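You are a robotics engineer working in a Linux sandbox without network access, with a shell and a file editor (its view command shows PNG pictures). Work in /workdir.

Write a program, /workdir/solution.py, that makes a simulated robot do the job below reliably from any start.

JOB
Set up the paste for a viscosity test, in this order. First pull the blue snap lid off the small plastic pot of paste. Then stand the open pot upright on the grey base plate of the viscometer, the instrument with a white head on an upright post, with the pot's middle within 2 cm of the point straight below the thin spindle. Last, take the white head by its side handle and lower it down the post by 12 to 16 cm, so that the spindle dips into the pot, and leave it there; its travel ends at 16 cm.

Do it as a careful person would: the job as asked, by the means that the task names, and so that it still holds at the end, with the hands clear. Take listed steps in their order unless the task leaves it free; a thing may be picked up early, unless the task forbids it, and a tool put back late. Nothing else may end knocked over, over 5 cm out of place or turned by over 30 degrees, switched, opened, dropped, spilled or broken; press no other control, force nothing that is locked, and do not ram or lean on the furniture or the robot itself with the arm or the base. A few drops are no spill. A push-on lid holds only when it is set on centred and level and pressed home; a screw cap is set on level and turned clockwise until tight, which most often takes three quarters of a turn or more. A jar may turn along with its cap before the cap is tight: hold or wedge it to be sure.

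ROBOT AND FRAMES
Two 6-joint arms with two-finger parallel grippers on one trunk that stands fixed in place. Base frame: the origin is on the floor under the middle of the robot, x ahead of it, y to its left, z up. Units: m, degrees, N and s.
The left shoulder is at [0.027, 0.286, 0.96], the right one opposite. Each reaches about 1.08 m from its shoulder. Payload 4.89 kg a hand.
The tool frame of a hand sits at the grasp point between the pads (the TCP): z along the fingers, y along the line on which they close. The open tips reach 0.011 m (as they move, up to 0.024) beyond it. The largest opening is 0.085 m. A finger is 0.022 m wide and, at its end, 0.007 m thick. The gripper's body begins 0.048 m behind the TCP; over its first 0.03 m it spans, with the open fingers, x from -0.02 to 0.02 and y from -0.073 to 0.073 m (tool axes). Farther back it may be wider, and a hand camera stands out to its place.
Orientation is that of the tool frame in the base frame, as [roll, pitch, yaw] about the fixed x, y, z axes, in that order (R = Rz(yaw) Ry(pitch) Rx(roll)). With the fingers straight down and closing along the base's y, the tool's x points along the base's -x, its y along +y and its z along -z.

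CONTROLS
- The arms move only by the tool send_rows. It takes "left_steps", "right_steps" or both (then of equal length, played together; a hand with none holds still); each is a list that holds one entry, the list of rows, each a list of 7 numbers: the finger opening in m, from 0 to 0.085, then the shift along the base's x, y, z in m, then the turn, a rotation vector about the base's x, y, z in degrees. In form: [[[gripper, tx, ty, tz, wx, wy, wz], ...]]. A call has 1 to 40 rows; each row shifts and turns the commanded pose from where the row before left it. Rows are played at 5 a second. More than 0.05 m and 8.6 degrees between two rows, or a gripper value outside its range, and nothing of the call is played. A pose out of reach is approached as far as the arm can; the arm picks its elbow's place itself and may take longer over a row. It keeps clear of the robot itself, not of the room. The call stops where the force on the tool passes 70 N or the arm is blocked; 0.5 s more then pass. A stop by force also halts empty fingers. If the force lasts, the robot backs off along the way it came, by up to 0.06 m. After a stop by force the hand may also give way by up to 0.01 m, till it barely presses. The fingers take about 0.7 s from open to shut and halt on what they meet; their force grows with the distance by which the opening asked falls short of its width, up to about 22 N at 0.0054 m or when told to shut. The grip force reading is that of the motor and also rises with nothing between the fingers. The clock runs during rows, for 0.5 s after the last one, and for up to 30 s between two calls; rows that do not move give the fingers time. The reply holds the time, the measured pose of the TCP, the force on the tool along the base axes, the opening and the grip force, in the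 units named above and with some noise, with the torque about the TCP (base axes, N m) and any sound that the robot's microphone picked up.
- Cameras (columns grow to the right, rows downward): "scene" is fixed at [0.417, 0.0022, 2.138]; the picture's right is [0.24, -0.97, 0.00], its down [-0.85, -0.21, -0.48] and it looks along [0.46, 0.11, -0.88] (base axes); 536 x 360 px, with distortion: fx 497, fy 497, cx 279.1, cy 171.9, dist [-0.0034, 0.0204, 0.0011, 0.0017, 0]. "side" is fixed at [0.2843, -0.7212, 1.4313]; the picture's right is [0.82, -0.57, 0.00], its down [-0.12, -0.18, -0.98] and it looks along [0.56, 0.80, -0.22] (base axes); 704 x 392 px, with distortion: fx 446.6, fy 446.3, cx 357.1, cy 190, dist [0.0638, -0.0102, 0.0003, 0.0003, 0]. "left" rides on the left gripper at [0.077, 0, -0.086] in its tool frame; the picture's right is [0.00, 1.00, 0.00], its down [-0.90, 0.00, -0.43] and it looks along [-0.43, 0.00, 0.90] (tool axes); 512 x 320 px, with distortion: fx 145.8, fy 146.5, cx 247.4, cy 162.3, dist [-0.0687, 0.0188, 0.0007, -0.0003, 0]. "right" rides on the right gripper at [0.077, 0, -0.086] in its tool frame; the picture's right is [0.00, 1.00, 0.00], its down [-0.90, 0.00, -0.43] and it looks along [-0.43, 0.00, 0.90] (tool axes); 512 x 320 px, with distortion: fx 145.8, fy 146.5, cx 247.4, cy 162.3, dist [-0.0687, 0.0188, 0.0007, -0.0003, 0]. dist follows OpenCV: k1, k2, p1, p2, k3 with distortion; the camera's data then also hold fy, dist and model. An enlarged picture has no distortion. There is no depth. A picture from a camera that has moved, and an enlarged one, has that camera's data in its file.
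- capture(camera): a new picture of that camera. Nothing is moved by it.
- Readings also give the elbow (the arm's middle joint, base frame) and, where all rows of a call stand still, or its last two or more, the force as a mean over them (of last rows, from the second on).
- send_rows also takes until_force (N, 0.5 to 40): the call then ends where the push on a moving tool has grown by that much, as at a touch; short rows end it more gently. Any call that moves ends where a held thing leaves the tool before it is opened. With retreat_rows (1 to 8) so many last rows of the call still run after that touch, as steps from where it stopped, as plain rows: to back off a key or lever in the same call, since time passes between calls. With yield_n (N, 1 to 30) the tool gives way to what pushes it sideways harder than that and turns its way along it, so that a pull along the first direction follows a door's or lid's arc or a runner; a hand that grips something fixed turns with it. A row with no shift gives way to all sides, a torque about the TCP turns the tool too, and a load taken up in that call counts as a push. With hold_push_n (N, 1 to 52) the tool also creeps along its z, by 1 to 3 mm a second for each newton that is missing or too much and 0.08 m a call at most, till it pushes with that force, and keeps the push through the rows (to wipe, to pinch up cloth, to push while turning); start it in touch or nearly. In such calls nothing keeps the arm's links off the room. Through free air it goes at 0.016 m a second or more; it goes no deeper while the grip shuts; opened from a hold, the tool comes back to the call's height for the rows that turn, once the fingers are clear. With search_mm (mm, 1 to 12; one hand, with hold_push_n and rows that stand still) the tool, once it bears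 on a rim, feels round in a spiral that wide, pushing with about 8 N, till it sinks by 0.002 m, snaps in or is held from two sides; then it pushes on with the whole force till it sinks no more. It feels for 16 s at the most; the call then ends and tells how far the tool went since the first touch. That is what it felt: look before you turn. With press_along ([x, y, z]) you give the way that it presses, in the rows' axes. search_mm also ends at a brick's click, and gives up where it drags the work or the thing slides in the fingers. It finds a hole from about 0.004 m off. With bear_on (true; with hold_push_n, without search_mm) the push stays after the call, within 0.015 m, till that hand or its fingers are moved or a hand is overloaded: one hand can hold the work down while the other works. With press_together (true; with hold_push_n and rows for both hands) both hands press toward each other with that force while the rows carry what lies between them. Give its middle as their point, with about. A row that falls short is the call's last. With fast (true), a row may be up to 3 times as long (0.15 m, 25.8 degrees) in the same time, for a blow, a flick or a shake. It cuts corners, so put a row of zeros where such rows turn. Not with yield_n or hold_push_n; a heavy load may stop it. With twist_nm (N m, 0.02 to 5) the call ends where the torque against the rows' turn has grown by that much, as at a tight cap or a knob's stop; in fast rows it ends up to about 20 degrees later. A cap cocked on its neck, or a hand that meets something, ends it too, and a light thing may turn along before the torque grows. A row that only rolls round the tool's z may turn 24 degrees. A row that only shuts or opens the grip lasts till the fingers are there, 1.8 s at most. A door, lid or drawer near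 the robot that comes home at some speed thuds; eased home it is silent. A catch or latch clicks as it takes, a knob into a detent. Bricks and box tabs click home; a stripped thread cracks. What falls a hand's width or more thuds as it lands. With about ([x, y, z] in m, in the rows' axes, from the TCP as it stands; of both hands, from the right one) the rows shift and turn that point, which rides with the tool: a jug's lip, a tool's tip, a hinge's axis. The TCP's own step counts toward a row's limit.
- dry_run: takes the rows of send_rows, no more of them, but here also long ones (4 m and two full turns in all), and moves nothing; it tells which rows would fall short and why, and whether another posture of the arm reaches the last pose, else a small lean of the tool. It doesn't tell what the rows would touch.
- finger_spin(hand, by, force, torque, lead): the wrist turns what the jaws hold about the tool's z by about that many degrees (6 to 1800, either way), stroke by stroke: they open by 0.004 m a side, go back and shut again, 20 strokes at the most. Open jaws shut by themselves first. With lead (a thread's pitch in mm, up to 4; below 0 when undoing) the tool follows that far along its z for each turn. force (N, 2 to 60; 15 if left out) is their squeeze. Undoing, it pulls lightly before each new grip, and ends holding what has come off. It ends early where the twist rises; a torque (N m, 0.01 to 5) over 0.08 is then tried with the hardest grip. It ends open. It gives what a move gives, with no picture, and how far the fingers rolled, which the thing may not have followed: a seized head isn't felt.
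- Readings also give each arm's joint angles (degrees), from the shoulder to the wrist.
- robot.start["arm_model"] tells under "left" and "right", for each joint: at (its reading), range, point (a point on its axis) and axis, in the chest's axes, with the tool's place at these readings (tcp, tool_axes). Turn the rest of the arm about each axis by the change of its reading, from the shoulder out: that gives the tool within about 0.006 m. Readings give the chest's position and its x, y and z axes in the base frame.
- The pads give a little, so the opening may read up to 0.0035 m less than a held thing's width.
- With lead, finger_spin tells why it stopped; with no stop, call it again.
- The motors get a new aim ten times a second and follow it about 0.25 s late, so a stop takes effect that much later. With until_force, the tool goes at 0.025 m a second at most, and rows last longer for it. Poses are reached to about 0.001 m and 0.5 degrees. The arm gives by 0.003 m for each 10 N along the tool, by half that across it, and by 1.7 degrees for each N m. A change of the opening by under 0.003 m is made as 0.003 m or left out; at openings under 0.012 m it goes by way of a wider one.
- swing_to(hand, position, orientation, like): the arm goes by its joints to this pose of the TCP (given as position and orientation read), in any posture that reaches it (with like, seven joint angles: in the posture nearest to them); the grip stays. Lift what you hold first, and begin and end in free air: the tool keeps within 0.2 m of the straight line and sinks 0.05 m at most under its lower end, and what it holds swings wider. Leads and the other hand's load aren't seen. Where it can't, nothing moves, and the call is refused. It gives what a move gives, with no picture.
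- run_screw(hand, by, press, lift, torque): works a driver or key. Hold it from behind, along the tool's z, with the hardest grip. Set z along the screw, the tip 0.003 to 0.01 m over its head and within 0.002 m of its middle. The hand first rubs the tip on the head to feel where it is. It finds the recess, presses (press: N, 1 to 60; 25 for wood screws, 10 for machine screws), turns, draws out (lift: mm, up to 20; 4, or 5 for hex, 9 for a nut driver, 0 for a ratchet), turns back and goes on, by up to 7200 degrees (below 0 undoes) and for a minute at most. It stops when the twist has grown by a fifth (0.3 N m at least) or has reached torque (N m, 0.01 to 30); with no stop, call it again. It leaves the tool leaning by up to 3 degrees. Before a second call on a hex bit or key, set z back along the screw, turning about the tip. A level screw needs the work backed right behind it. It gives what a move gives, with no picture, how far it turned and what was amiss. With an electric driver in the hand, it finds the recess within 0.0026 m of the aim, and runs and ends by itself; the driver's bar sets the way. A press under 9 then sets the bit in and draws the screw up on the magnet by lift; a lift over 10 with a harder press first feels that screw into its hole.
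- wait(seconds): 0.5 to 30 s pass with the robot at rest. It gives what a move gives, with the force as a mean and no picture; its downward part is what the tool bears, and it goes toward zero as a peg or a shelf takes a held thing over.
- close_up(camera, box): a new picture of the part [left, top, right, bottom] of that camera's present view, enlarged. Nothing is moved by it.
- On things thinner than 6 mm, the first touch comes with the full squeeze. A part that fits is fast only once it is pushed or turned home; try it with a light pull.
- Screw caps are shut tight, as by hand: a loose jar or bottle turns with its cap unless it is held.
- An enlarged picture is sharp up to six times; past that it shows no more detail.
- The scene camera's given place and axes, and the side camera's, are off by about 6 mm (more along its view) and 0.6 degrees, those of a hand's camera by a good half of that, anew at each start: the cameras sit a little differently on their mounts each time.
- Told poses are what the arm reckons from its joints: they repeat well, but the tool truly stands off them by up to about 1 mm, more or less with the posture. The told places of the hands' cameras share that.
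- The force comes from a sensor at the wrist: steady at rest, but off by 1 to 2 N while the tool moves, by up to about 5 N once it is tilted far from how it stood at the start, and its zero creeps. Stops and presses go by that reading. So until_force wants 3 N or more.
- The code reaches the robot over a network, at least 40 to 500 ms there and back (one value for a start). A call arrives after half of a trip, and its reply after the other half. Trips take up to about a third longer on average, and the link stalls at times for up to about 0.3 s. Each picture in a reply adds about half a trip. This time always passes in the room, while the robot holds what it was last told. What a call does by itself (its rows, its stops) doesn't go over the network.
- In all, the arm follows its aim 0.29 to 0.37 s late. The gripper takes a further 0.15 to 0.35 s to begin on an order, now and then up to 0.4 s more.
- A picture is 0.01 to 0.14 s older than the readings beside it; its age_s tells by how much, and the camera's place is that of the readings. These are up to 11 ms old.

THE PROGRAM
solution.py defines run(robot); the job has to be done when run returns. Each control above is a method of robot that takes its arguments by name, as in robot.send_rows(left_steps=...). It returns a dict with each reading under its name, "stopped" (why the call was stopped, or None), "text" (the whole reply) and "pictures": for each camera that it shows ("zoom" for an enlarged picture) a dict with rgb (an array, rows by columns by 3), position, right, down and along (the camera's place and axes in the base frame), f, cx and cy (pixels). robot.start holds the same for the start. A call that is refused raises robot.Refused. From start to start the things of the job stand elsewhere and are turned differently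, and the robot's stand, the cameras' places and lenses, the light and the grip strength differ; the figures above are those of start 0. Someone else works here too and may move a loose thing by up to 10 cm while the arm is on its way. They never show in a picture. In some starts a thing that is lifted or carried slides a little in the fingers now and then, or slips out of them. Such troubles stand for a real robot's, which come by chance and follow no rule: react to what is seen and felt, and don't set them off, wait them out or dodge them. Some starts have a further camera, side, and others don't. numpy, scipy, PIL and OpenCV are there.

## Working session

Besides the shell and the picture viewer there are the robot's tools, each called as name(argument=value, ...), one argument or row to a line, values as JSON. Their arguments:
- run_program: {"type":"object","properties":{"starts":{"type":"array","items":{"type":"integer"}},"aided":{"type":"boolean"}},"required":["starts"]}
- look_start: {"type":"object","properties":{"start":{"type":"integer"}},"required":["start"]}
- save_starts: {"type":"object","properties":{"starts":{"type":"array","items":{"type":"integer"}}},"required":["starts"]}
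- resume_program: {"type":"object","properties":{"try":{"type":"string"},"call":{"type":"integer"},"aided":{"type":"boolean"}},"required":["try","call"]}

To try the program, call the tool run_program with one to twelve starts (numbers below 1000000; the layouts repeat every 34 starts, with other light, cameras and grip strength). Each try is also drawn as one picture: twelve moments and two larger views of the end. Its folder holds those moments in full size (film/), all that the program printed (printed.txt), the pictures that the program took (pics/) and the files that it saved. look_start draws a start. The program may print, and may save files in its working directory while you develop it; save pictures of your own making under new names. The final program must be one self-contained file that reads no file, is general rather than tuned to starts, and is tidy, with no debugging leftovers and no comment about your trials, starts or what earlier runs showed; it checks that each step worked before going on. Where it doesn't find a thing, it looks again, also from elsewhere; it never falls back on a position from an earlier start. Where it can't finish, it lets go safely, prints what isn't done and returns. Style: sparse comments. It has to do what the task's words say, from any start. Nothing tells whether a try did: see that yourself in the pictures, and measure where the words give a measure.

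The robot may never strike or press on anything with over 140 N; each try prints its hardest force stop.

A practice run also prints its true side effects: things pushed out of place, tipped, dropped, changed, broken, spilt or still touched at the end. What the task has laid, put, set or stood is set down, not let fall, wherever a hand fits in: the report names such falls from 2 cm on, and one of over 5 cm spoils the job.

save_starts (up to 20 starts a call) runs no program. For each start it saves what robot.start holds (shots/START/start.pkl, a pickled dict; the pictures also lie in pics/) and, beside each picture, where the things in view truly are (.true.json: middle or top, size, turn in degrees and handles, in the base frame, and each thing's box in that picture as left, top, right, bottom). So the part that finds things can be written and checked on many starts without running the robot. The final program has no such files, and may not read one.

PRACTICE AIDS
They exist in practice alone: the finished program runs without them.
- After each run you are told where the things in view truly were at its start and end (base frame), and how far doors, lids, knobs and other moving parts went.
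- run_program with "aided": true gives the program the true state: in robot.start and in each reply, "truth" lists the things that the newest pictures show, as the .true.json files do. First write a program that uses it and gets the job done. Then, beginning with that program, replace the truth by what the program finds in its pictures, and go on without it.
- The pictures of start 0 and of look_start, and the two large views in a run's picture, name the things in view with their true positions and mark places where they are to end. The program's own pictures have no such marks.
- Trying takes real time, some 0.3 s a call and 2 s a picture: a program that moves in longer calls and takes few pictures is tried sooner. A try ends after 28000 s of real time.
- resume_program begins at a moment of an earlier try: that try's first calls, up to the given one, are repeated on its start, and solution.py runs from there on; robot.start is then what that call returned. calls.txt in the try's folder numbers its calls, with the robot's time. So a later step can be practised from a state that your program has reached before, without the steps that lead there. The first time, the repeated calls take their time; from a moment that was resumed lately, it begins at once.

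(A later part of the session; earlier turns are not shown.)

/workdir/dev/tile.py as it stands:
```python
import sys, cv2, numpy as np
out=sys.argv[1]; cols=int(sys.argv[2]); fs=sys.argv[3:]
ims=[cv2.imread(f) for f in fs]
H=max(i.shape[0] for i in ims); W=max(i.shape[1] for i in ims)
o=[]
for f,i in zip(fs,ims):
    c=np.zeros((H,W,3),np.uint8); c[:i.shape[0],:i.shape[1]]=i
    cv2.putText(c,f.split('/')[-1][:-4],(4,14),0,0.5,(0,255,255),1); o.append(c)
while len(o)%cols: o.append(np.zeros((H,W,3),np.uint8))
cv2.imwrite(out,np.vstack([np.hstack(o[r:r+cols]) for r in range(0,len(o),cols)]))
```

```bash
cd /workdir; cut -c1-260 runs/004_start0/printed.txt; ls runs/004_start0/pics/*.png
```

```text
2.2  right p [0.4999, -0.2997, 1.2998] o [179.8, 50.0, -160.2] F [-1.2, 0.5, 0.1] M [-0.07, -0.1, -0.13] gap 0.0852 0.0 q [-17.5, -31.7, 0.0, 112.1, 123.9, 62.2, -26.1]   
4.7  left p [0.4996, 0.2, 1.3001] o [-179.9, 50.1, 170.2] F [-0.4, 0.3, 1.2] M [-0.01, 0.0, -0.01] gap 0.0852 0.1 q [11.3, -23.1, 0.0, 109.1, 136.1, 91.1, 1.0]   
7.5  right p [0.4493, -0.4499, 1.2502] o [-179.8, -0.1, -179.9] F [0.3, 0.2, 0.8] M [-0.04, 0.07, 0.01] gap 0.0852 0.3 q [-24.4, -14.4, 0.0, 86.5, 72.0, 90.2, -24.5]   
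11.0 swing right p [0.5503, -0.3501, 1.15] o [179.7, -78.2, 20.3] F [-1.8, -0.3, -0.2] M [-0.02, -0.06, -0.07] gap 0.0852 0.1 q [-32.4, -16.5, 0.0, 117.3, -8.1, -39.1, -14.9]   
15.4 hover left p [0.8972, 0.3926, 1.0627] o [-179.9, 9.9, 178.0] F [0.4, -0.6, -0.5] M [0.1, 0.01, 0.02] gap 0.0852 0.1 q [-7.8, 43.8, 0.0, 43.6, 97.2, 88.2, -9.7]   
17.5 hover left p [0.9147, 0.392, 0.9659] o [-179.9, 10.0, 178.0] F [0.3, 0.2, 0.4] M [-0.01, 0.03, 0.0] gap 0.0852 0.1 q [-7.6, 48.0, 0.0, 50.4, 108.2, 88.3, -9.5]   
20.8 down left p [0.9227, 0.3922, 0.9135] o [179.9, 10.4, 178.5] F [-0.2, -0.1, 0.2] M [0.01, -0.05, 0.0] gap 0.0852 0.0 q [-7.5, 50.8, 0.0, 53.1, 114.3, 88.4, -8.9]   
23.1 grip left p [0.9227, 0.3923, 0.9135] o [-180.0, 10.4, 178.5] F [-0.2, -0.2, 1.4] M [0.02, -0.03, 0.01] gap 0.078 22.0 q [-7.5, 50.8, 0.0, 53.1, 114.3, 88.4, -8.9]   
25.2 lift left p [0.9225, 0.3924, 0.9234] o [179.9, 10.4, 178.5] F [0.6, -0.2, -1.2] M [0.05, 0.07, 0.0] gap 0.078 22.0 q [-7.5, 50.4, 0.0, 52.4, 113.2, 88.4, -8.9]   
27.6 carry left p [0.74, 0.3922, 0.9229] o [179.9, 10.5, 178.5] F [0.3, 0.5, -0.8] M [-0.06, 0.02, -0.01] gap 0.078 21.5 q [-9.7, 26.0, 0.0, 94.5, 130.8, 88.0, -11.0]   
30.4 carry left p [0.7204, 0.1501, 0.9236] o [179.7, 9.8, 159.8] F [0.0, 0.8, -0.9] M [-0.1, -0.02, -0.02] gap 0.078 21.6 q [11.0, 30.1, 0.0, 87.6, 127.5, 88.7, -9.1]   
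32.5 set left p [0.7202, 0.1504, 0.9138] o [179.7, 10.1, 159.8] F [-0.1, 0.8, 0.6] M [-0.09, -0.04, -0.02] gap 0.078 22.2 q [10.9, 30.6, 0.0, 88.5, 129.2, 88.7, -9.1] STOP stopped in row 5 (left hand): the force on the tool changed by as much as was asked; the
34.5 grip left p [0.7203, 0.1504, 0.9138] o [-180.0, 9.7, 159.9] F [-0.3, 0.3, 0.5] M [-0.02, -0.04, -0.01] gap 0.0852 0.0 q [10.8, 30.7, 0.0, 88.1, 128.5, 88.5, -9.2]   
35.9 up left p [0.7194, 0.1501, 1.0128] o [-180.0, 9.7, 159.9] F [-0.2, -0.3, -0.6] M [0.04, -0.06, 0.0] gap 0.0852 0.1 q [10.9, 25.5, 0.0, 80.6, 115.6, 88.5, -9.1]   
40.0 turn left p [0.72, 0.1496, 1.0436] o [179.9, -0.1, 44.9] F [-0.1, 0.3, -0.6] M [-0.03, -0.03, -0.01] gap 0.0852 0.0 q [11.5, 29.6, 0.0, 66.8, 96.6, 90.1, -123.6]   
pot {'name': 'mixing cup', 'centre': [0.721, 0.151, 0.873], 'size': [0.07, 0.07, 0.085], 'yaw': 114.0, 'tilt': 0, 'foot_top_z': [0.83, 0.915]}
44.0 pre right p [0.6239, 0.0544, 0.9273] o [-179.1, -77.9, 44.0] F [-0.8, -0.7, 0.0] M [0.03, -0.06, -0.07] gap 0.0852 0.0 q [22.3, 29.3, 0.0, 101.3, 27.6, -67.9, -4.8]   
45.5 pre right p [0.6648, 0.0953, 0.8847] o [179.6, -78.3, 45.8] F [-1.6, -1.3, 0.1] M [0.03, -0.04, -0.06] gap 0.0852 0.1 q [24.4, 39.3, 0.0, 91.8, 28.6, -69.5, -4.5]   
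49.9 in right p [0.7211, 0.1517, 0.8676] o [179.7, -78.2, 45.2] F [-1.2, -1.0, -0.1] M [0.04, -0.04, -0.06] gap 0.0852 0.1 q [27.2, 49.3, 0.0, 75.3, 22.2, -72.7, -3.8]   
52.2 grip right p [0.721, 0.1514, 0.8677] o [178.8, -77.5, 46.1] F [-1.1, -0.9, 0.7] M [0.04, -0.07, -0.07] gap 0.0676 19.1 q [27.2, 49.3, 0.0, 74.8, 21.1, -72.8, -4.2]   
53.9 hover left p [0.7206, 0.1512, 0.9459] o [-180.0, -0.1, 45.0] F [0.0, -0.4, -0.1] M [0.06, 0.0, 0.01] gap 0.0852 0.1 q [11.3, 32.8, 0.0, 76.5, 109.4, 90.1, -123.6]   
56.3 down left p [0.7213, 0.151, 0.9173] o [-180.0, -0.1, 45.0] F [0.2, 0.2, 0.3] M [-0.01, 0.02, -0.01] gap 0.0852 0.0 q [11.3, 34.3, 0.0, 78.5, 112.9, 90.1, -123.6]   
58.3 grip left p [0.7212, 0.1512, 0.9176] o [-180.0, -0.1, 45.1] F [-1.0, 1.9, 1.4] M [-0.04, 0.01, 0.0] gap 0.0784 21.9 q [11.3, 34.3, 0.0, 78.5, 112.8, 90.1, -123.6]   
60.4 pull left p [0.7209, 0.1513, 0.9182] o [-180.0, -0.1, 45.1] F [-0.3, 1.4, -3.3] M [0.0, 0.03, 0.01] gap 0.0784 22.2 q [11.3, 34.2, 0.0, 78.5, 112.7, 90.1, -123.6]   
   right [-0.4, -1.7, 2.0] [0.7213, 0.1516, 0.8684] 0.0676
61.6 pull left p [0.7217, 0.1507, 0.9242] o [179.9, -0.2, 45.0] F [-0.1, 0.2, -0.5] M [-0.01, -0.01, 0.0] gap 0.0784 22.2 q [11.4, 33.9, 0.0, 78.1, 112.2, 90.1, -123.6]   ['heard: pop']
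   right [-1.4, -0.5, 2.5] [0.721, 0.1509, 0.8675] 0.0676
62.8 pull left p [0.7212, 0.1507, 0.9268] o [179.9, -0.1, 45.0] F [-0.2, -0.2, -0.3] M [0.05, -0.03, 0.0] gap 0.0784 21.7 q [11.4, 33.8, 0.0, 77.8, 111.8, 90.1, -123.6]   
   right [-1.3, -0.2, 2.2] [0.7212, 0.1509, 0.8675] 0.0676
64.0 pull left p [0.7212, 0.1506, 0.9287] o [179.9, -0.1, 45.0] F [-0.8, -0.1, -0.7] M [0.02, -0.12, -0.01] gap 0.0784 22.5 q [11.4, 33.7, 0.0, 77.7, 111.5, 90.1, -123.6]   
   right [-1.4, -0.2, 2.0] [0.7212, 0.1509, 0.8675] 0.0676
65.2 pull left p [0.7213, 0.1506, 0.9318] o [179.9, -0.1, 45.0] F [-0.2, -0.3, -0.7] M [0.05, -0.04, -0.02] gap 0.0784 21.8 q [11.4, 33.6, 0.0, 77.5, 111.1, 90.1, -123.6]   
   right [-1.1, -0.4, 1.8] [0.7212, 0.1508, 0.8675] 0.0676
66.5 pull left p [0.7211, 0.1504, 0.9347] o [179.9, -0.1, 45.0] F [-0.6, -0.4, -0.6] M [0.07, -0.08, -0.01] gap 0.0784 21.7 q [11.4, 33.4, 0.0, 77.2, 110.8, 90.1, -123.6]   
   right [-1.2, -0.6, 1.9] [0.7213, 0.1508, 0.8675] 0.0676
67.7 pull left p [0.721, 0.1506, 0.9378] o [-180.0, -0.1, 45.0] F [-0.5, 0.0, -0.8] M [0.01, -0.07, 0.0] gap 0.0784 21.7 q [11.4, 33.3, 0.0, 77.0, 110.4, 90.1, -123.6]   
   right [-1.0, -0.4, 2.1] [0.7213, 0.1508, 0.8675] 0.0676
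68.9 pull left p [0.7211, 0.1507, 0.9406] o [-180.0, -0.1, 45.0] F [0.1, 0.5, -1.1] M [-0.05, 0.01, -0.01] gap 0.0784 21.5 q [11.4, 33.1, 0.0, 76.8, 110.0, 90.1, -123.6]   
   right [-0.9, -0.5, 2.1] [0.7213, 0.1508, 0.8675] 0.0676
70.1 pull left p [0.7213, 0.1505, 0.944] o [179.9, -0.1, 45.0] F [0.1, 0.5, -1.0] M [-0.07, 0.01, 0.0] gap 0.0784 22.6 q [11.4, 33.0, 0.0, 76.4, 109.6, 90.1, -123.6]   
   right [-0.9, -0.5, 1.6] [0.7213, 0.1508, 0.8675] 0.0676
71.3 pull left p [0.7213, 0.1506, 0.9473] o [179.9, -0.1, 45.0] F [-0.3, 0.6, -0.6] M [-0.08, -0.05, -0.01] gap 0.0784 21.8 q [11.4, 32.9, 0.0, 76.2, 109.2, 90.1, -123.6]   
   right [-0.9, -0.5, 1.9] [0.7213, 0.1508, 0.8675] 0.0676
73.7 aside left p [0.7206, 0.3216, 0.9473] o [179.9, -0.1, 45.1] F [-0.3, -0.9, -0.1] M [0.14, -0.07, -0.02] gap 0.0784 21.6 q [-3.1, 26.8, 0.0, 85.7, 112.7, 90.0, -138.1]   
75.2 lower left p [0.7213, 0.3205, 0.8595] o [179.9, -0.1, 45.0] F [0.7, -0.6, 0.6] M [0.09, 0.09, 0.0] gap 0.0784 21.6 q [-3.0, 32.5, 0.0, 91.1, 123.8, 90.0, -138.0]   
77.3 set left p [0.7214, 0.3218, 0.8435] o [-180.0, -0.1, 45.0] F [0.3, -0.5, 0.8] M [0.08, 0.02, 0.01] gap 0.0784 22.2 q [-3.1, 33.7, 0.0, 91.9, 125.7, 90.1, -138.0] STOP stopped in row 7 (left hand): the force on the tool changed by as much as was asked; the
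79.1 grip left p [0.7214, 0.3218, 0.8436] o [-180.0, -0.1, 45.0] F [-0.1, 0.0, 0.0] M [0.0, -0.03, 0.0] gap 0.0852 0.1 q [-3.1, 33.7, 0.0, 91.9, 125.7, 90.1, -138.0]   
80.7 up left p [0.7208, 0.3207, 1.0001] o [179.9, -0.2, 45.0] F [0.8, 0.3, 0.0] M [-0.03, 0.12, 0.0] gap 0.0852 0.1 q [-3.0, 24.5, 0.0, 81.0, 105.7, 90.1, -137.9]   
84.4 park left p [0.5501, 0.2995, 1.2002] o [179.7, 45.2, 139.8] F [-0.1, 0.3, 2.1] M [0.12, 0.04, -0.02] gap 0.0852 0.1 q [-20.2, -20.3, 0.0, 115.1, 121.5, 52.1, -51.0]   
87.1 lift right p [0.7209, 0.151, 0.8915] o [179.1, -77.7, 45.7] F [-0.7, -1.1, -0.9] M [0.02, -0.01, -0.02] gap 0.0676 18.7 q [27.2, 47.4, 0.0, 74.5, 19.0, -72.8, -4.1]   
90.0 carry right p [0.7907, -0.0001, 0.8914] o [-179.6, -77.9, 19.7] F [-1.8, -0.7, -1.8] M [0.05, -0.16, -0.05] gap 0.0676 19.8 q [21.0, 44.1, 0.0, 80.9, 22.9, -90.8, 0.3]   
92.7 carry right p [0.9496, -0.0002, 0.8913] o [180.0, -78.2, 20.2] F [-1.5, -1.3, -1.3] M [0.04, -0.11, 0.06] gap 0.0676 19.5 q [16.6, 63.5, 0.0, 42.9, 4.6, -86.5, -0.7]   
94.8 set right p [0.9499, 0.0001, 0.8837] o [179.5, -77.9, 20.2] F [-1.4, -0.4, 0.1] M [0.01, -0.11, -0.01] gap 0.0676 19.3 q [16.7, 64.2, 0.0, 42.6, 4.7, -87.0, -0.7] STOP stopped in row 4 (right hand): the force on the tool changed by as much as was asked; t
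96.8 grip right p [0.9499, 0.0001, 0.8837] o [179.6, -77.9, 20.2] F [-1.6, -0.5, -0.3] M [0.02, -0.08, -0.03] gap 0.0852 0.1 q [16.7, 64.2, 0.0, 42.6, 4.7, -87.0, -0.7]   
99.1 out right p [0.8587, -0.0337, 0.904] o [179.6, -78.0, 20.2] F [-1.0, -0.3, -0.5] M [0.03, -0.11, -0.05] gap 0.0848 0.2 q [16.2, 48.2, 0.0, 70.9, 17.1, -86.5, -0.8]   
101.4 out right p [0.7467, -0.0735, 0.979] o [179.7, -77.9, 20.1] F [-1.4, -1.1, -0.4] M [0.04, -0.1, 0.05] gap 0.0848 0.1 q [15.4, 28.8, 0.0, 92.7, 19.3, -85.7, -1.0]   
104.5  right p [0.5492, -0.3493, 1.1509] o [179.4, -77.8, 20.3] F [-1.3, -0.9, -0.4] M [0.03, -0.09, 0.02] gap 0.0852 0.0 q [-32.1, -16.7, 0.0, 117.1, -8.8, -39.8, -15.1]   
108.0 swing right p [0.4502, -0.4503, 1.2501] o [179.9, 0.2, 179.7] F [0.2, -0.4, 0.4] M [0.06, 0.03, -0.01] gap 0.0848 0.0 q [-24.6, -14.5, 0.0, 86.6, 72.3, 89.8, -24.3]   
111.4 pre right p [0.8427, -0.2169, 1.3086] o [-178.9, 81.6, -138.9] F [-1.1, -1.1, -0.5] M [0.07, -0.08, -0.05] gap 0.0848 0.1 q [-8.2, 25.7, 0.0, 78.6, 181.9, 42.6, -9.4]   
113.4 pre right p [0.9398, -0.134, 1.2912] o [179.8, 82.0, -140.3] F [-0.7, -0.6, 0.4] M [-0.02, 0.01, -0.04] gap 0.0848 0.2 q [-0.2, 42.7, 0.0, 54.0, 176.3, 50.4, -6.7]   
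116.3 grip right p [0.9399, -0.1352, 1.2912] o [-178.9, 82.2, -138.9] F [-1.1, -0.9, 0.1] M [0.0, -0.02, -0.05] gap 0.04 0.1 q [-0.3, 42.8, 0.0, 54.0, 176.7, 50.2, -6.7]   
120.0 in right p [0.9946, -0.0902, 1.2806] o [-179.0, 82.2, -139.0] F [-0.9, -1.1, -1.0] M [0.1, -0.13, -0.02] gap 0.04 0.1 q [3.2, 55.7, 0.0, 32.1, 168.1, 53.6, -5.9]   
122.8 grip right p [0.9938, -0.0896, 1.281] o [-178.4, 81.8, -138.3] F [-2.7, 1.1, -0.5] M [0.05, -0.29, 0.11] gap 0.0136 21.2 q [3.2, 55.4, 0.0, 32.3, 167.5, 53.5, -6.3]   
124.8 lower right p [0.9939, -0.0895, 1.2558] o [-177.4, 82.0, -137.4] F [-1.8, 0.4, 4.8] M [-0.06, -0.07, 0.03] gap 0.0136 21.9 q [3.2, 55.4, 0.0, 36.1, 171.6, 53.7, -6.2]   
{'name': 'viscometer head', 'centre': [0.969, -0.001, 1.257], 'handles': [[1.0, -0.085, 1.265]], 'moves': 'slides', 'axis': [0.0, 0.0, -1.0], 'now': 0.0253, 'shut_open': [0.0, 0.16]}
126.7 lower right p [0.9935, -0.0896, 1.2262] o [-177.3, 82.1, -137.3] F [-1.9, 0.9, 4.7] M [0.0, -0.31, -0.01] gap 0.0136 21.9 q [3.2, 55.9, 0.0, 39.6, 175.7, 53.6, -6.2]   
{'name': 'viscometer head', 'centre': [0.969, -0.001, 1.227], 'handles': [[1.0, -0.085, 1.235]], 'moves': 'slides', 'axis': [0.0, 0.0, -1.0], 'now': 0.0547, 'shut_open': [0.0, 0.16]}
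128.6 lower right p [0.9937, -0.0894, 1.1979] o [-177.3, 82.1, -137.3] F [-2.1, 0.3, 4.2] M [-0.23, -0.14, 0.01] gap 0.0136 21.8 q [3.2, 56.6, 0.0, 42.4, 179.2, 53.6, -6.2]   
{'name': 'viscometer head', 'centre': [0.969, -0.001, 1.199], 'handles': [[1.0, -0.085, 1.207]], 'moves': 'slides', 'axis': [0.0, 0.0, -1.0], 'now': 0.0829, 'shut_open': [0.0, 0.16]}
130.6 lower right p [0.9938, -0.0893, 1.1691] o [-177.3, 82.1, -137.3] F [-2.7, -0.1, 4.7] M [-0.22, -0.11, 0.06] gap 0.0136 21.6 q [3.2, 57.7, 0.0, 44.6, 182.5, 53.6, -6.2]   
{'name': 'viscometer head', 'centre': [0.969, -0.001, 1.17], 'handles': [[1.0, -0.085, 1.178]], 'moves': 'slides', 'axis': [0.0, 0.0, -1.0], 'now': 0.112, 'shut_open': [0.0, 0.16]}
132.5 lower right p [0.9938, -0.0894, 1.1404] o [-177.4, 82.1, -137.3] F [-2.1, 0.7, 5.1] M [0.13, -0.24, 0.03] gap 0.0136 21.7 q [3.2, 59.0, 0.0, 46.4, 185.6, 53.6, -6.2]   
{'name': 'viscometer head', 'centre': [0.969, -0.001, 1.142], 'handles': [[1.0, -0.085, 1.149]], 'moves': 'slides', 'axis': [0.0, 0.0, -1.0], 'now': 0.1405, 'shut_open': [0.0, 0.16]}
135.3 grip right p [0.9938, -0.0894, 1.1403] o [-177.4, 82.0, -137.3] F [-0.7, -0.9, 0.3] M [-0.01, 0.02, -0.01] gap 0.0404 0.0 q [3.2, 58.9, 0.0, 46.5, 185.5, 53.6, -6.3]   
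137.3 out right p [0.9036, -0.166, 1.154] o [177.9, 82.0, -142.2] F [-0.7, -0.8, -0.3] M [0.04, -0.03, -0.02] gap 0.0404 0.1 q [-2.9, 42.7, 0.0, 75.1, 197.0, 47.7, -7.0]   
{'mixing cup': {'name': 'mixing cup', 'centre': [0.95, 0.0, 0.889], 'size': [0.07, 0.07, 0.085], 'yaw': 89.0, 'tilt': 0, 'foot_top_z': [0.846, 0.931]}, 'viscometer base': {'name': 'viscometer base', 'top': [0.95, 0.0, 0.846], 'size': [0.04, 0.04], 'yaw': -90.0
runs/004_start0/pics/000_left.png
runs/004_start0/pics/000_right.png
runs/004_start0/pics/000_scene.png
runs/004_start0/pics/000_side.png
runs/004_start0/pics/003_left.png
runs/004_start0/pics/004_right.png
runs/004_start0/pics/009_right.png
runs/004_start0/pics/010_side.png
runs/004_start0/pics/011_scene.png
runs/004_start0/pics/013_left.png
runs/004_start0/pics/014_scene.png
runs/004_start0/pics/016_left.png
runs/004_start0/pics/018_left.png
runs/004_start0/pics/021_left.png
runs/004_start0/pics/030_left.png
runs/004_start0/pics/033_left.png
runs/004_start0/pics/034_scene.png
runs/004_start0/pics/036_right.png
runs/004_start0/pics/039_right.png
runs/004_start0/pics/041_right.png
runs/004_start0/pics/044_right.png
runs/004_start0/pics/046_left.png
runs/004_start0/pics/050_left.png
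runs/004_start0/pics/051_right.png
runs/004_start0/pics/052_side.png
runs/004_start0/pics/065_left.png
runs/004_start0/pics/066_right.png
runs/004_start0/pics/074_left.png
runs/004_start0/pics/076_left.png
runs/004_start0/pics/077_right.png
runs/004_start0/pics/080_right.png
runs/004_start0/pics/082_right.png
runs/004_start0/pics/085_right.png
runs/004_start0/pics/088_right.png
runs/004_start0/pics/091_right.png
runs/004_start0/pics/092_left.png
runs/004_start0/pics/094_right.png
runs/004_start0/pics/100_right.png
runs/004_start0/pics/102_right.png
runs/004_start0/pics/106_right.png
runs/004_start0/pics/107_side.png
runs/004_start0/pics/109_left.png
runs/004_start0/pics/111_scene.png
runs/004_start0/pics/113_scene.png
runs/004_start0/pics/115_scene.png
runs/004_start0/pics/117_scene.png
runs/004_start0/pics/119_scene.png
runs/004_start0/pics/122_right.png
runs/004_start0/pics/123_left.png
runs/004_start0/pics/124_side.png
```

View /workdir/runs/004_start0/film.png

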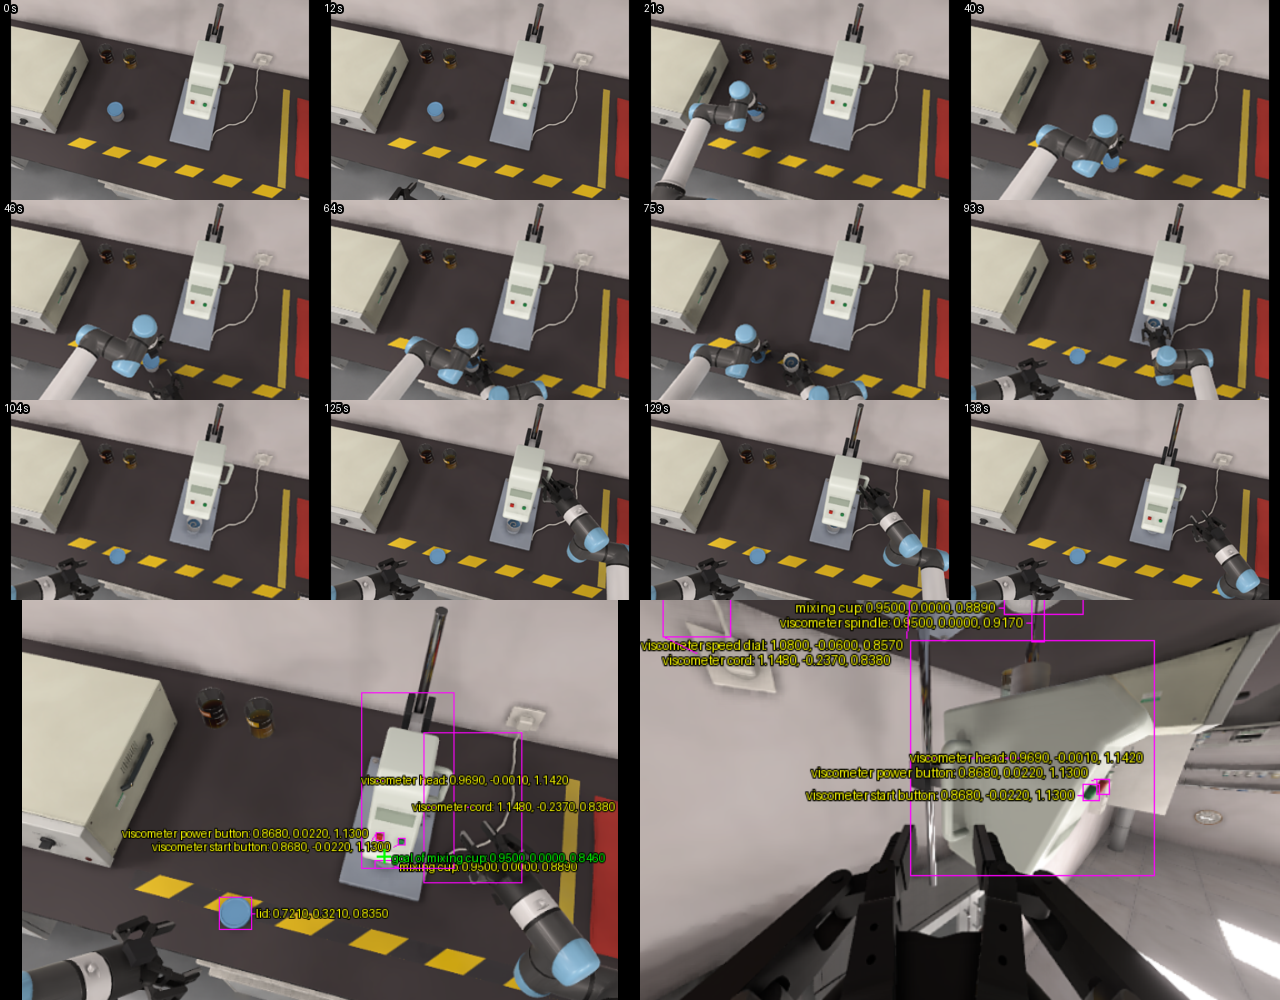

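```bash
cd /workdir/runs/004_start0/pics; python3 ../../../dev/tile.py /workdir/dev/t.png 4 003_left.png 004_right.png 009_right.png 013_left.png 016_left.png 018_left.png 021_left.png 030_left.png 033_left.png 036_right.png 039_right.png 041_right.png 044_right.png 046_left.png 050_left.png 051_right.png;  python3 ../../../dev/tile.py /workdir/dev/t2.png 4 065_left.png 066_right.png 074_left.png 076_left.png 077_right.png 080_right.png 082_right.png 085_right.png 088_right.png 091_right.png 092_left.png 094_right.png 100_right.png 102_right.png 106_right.png 123_left.png; python3 ../../../dev/tile.py /workdir/dev/t3.png 2 010_side.png 052_side.png 107_side.png 124_side.png
```

```text
(no output)
```

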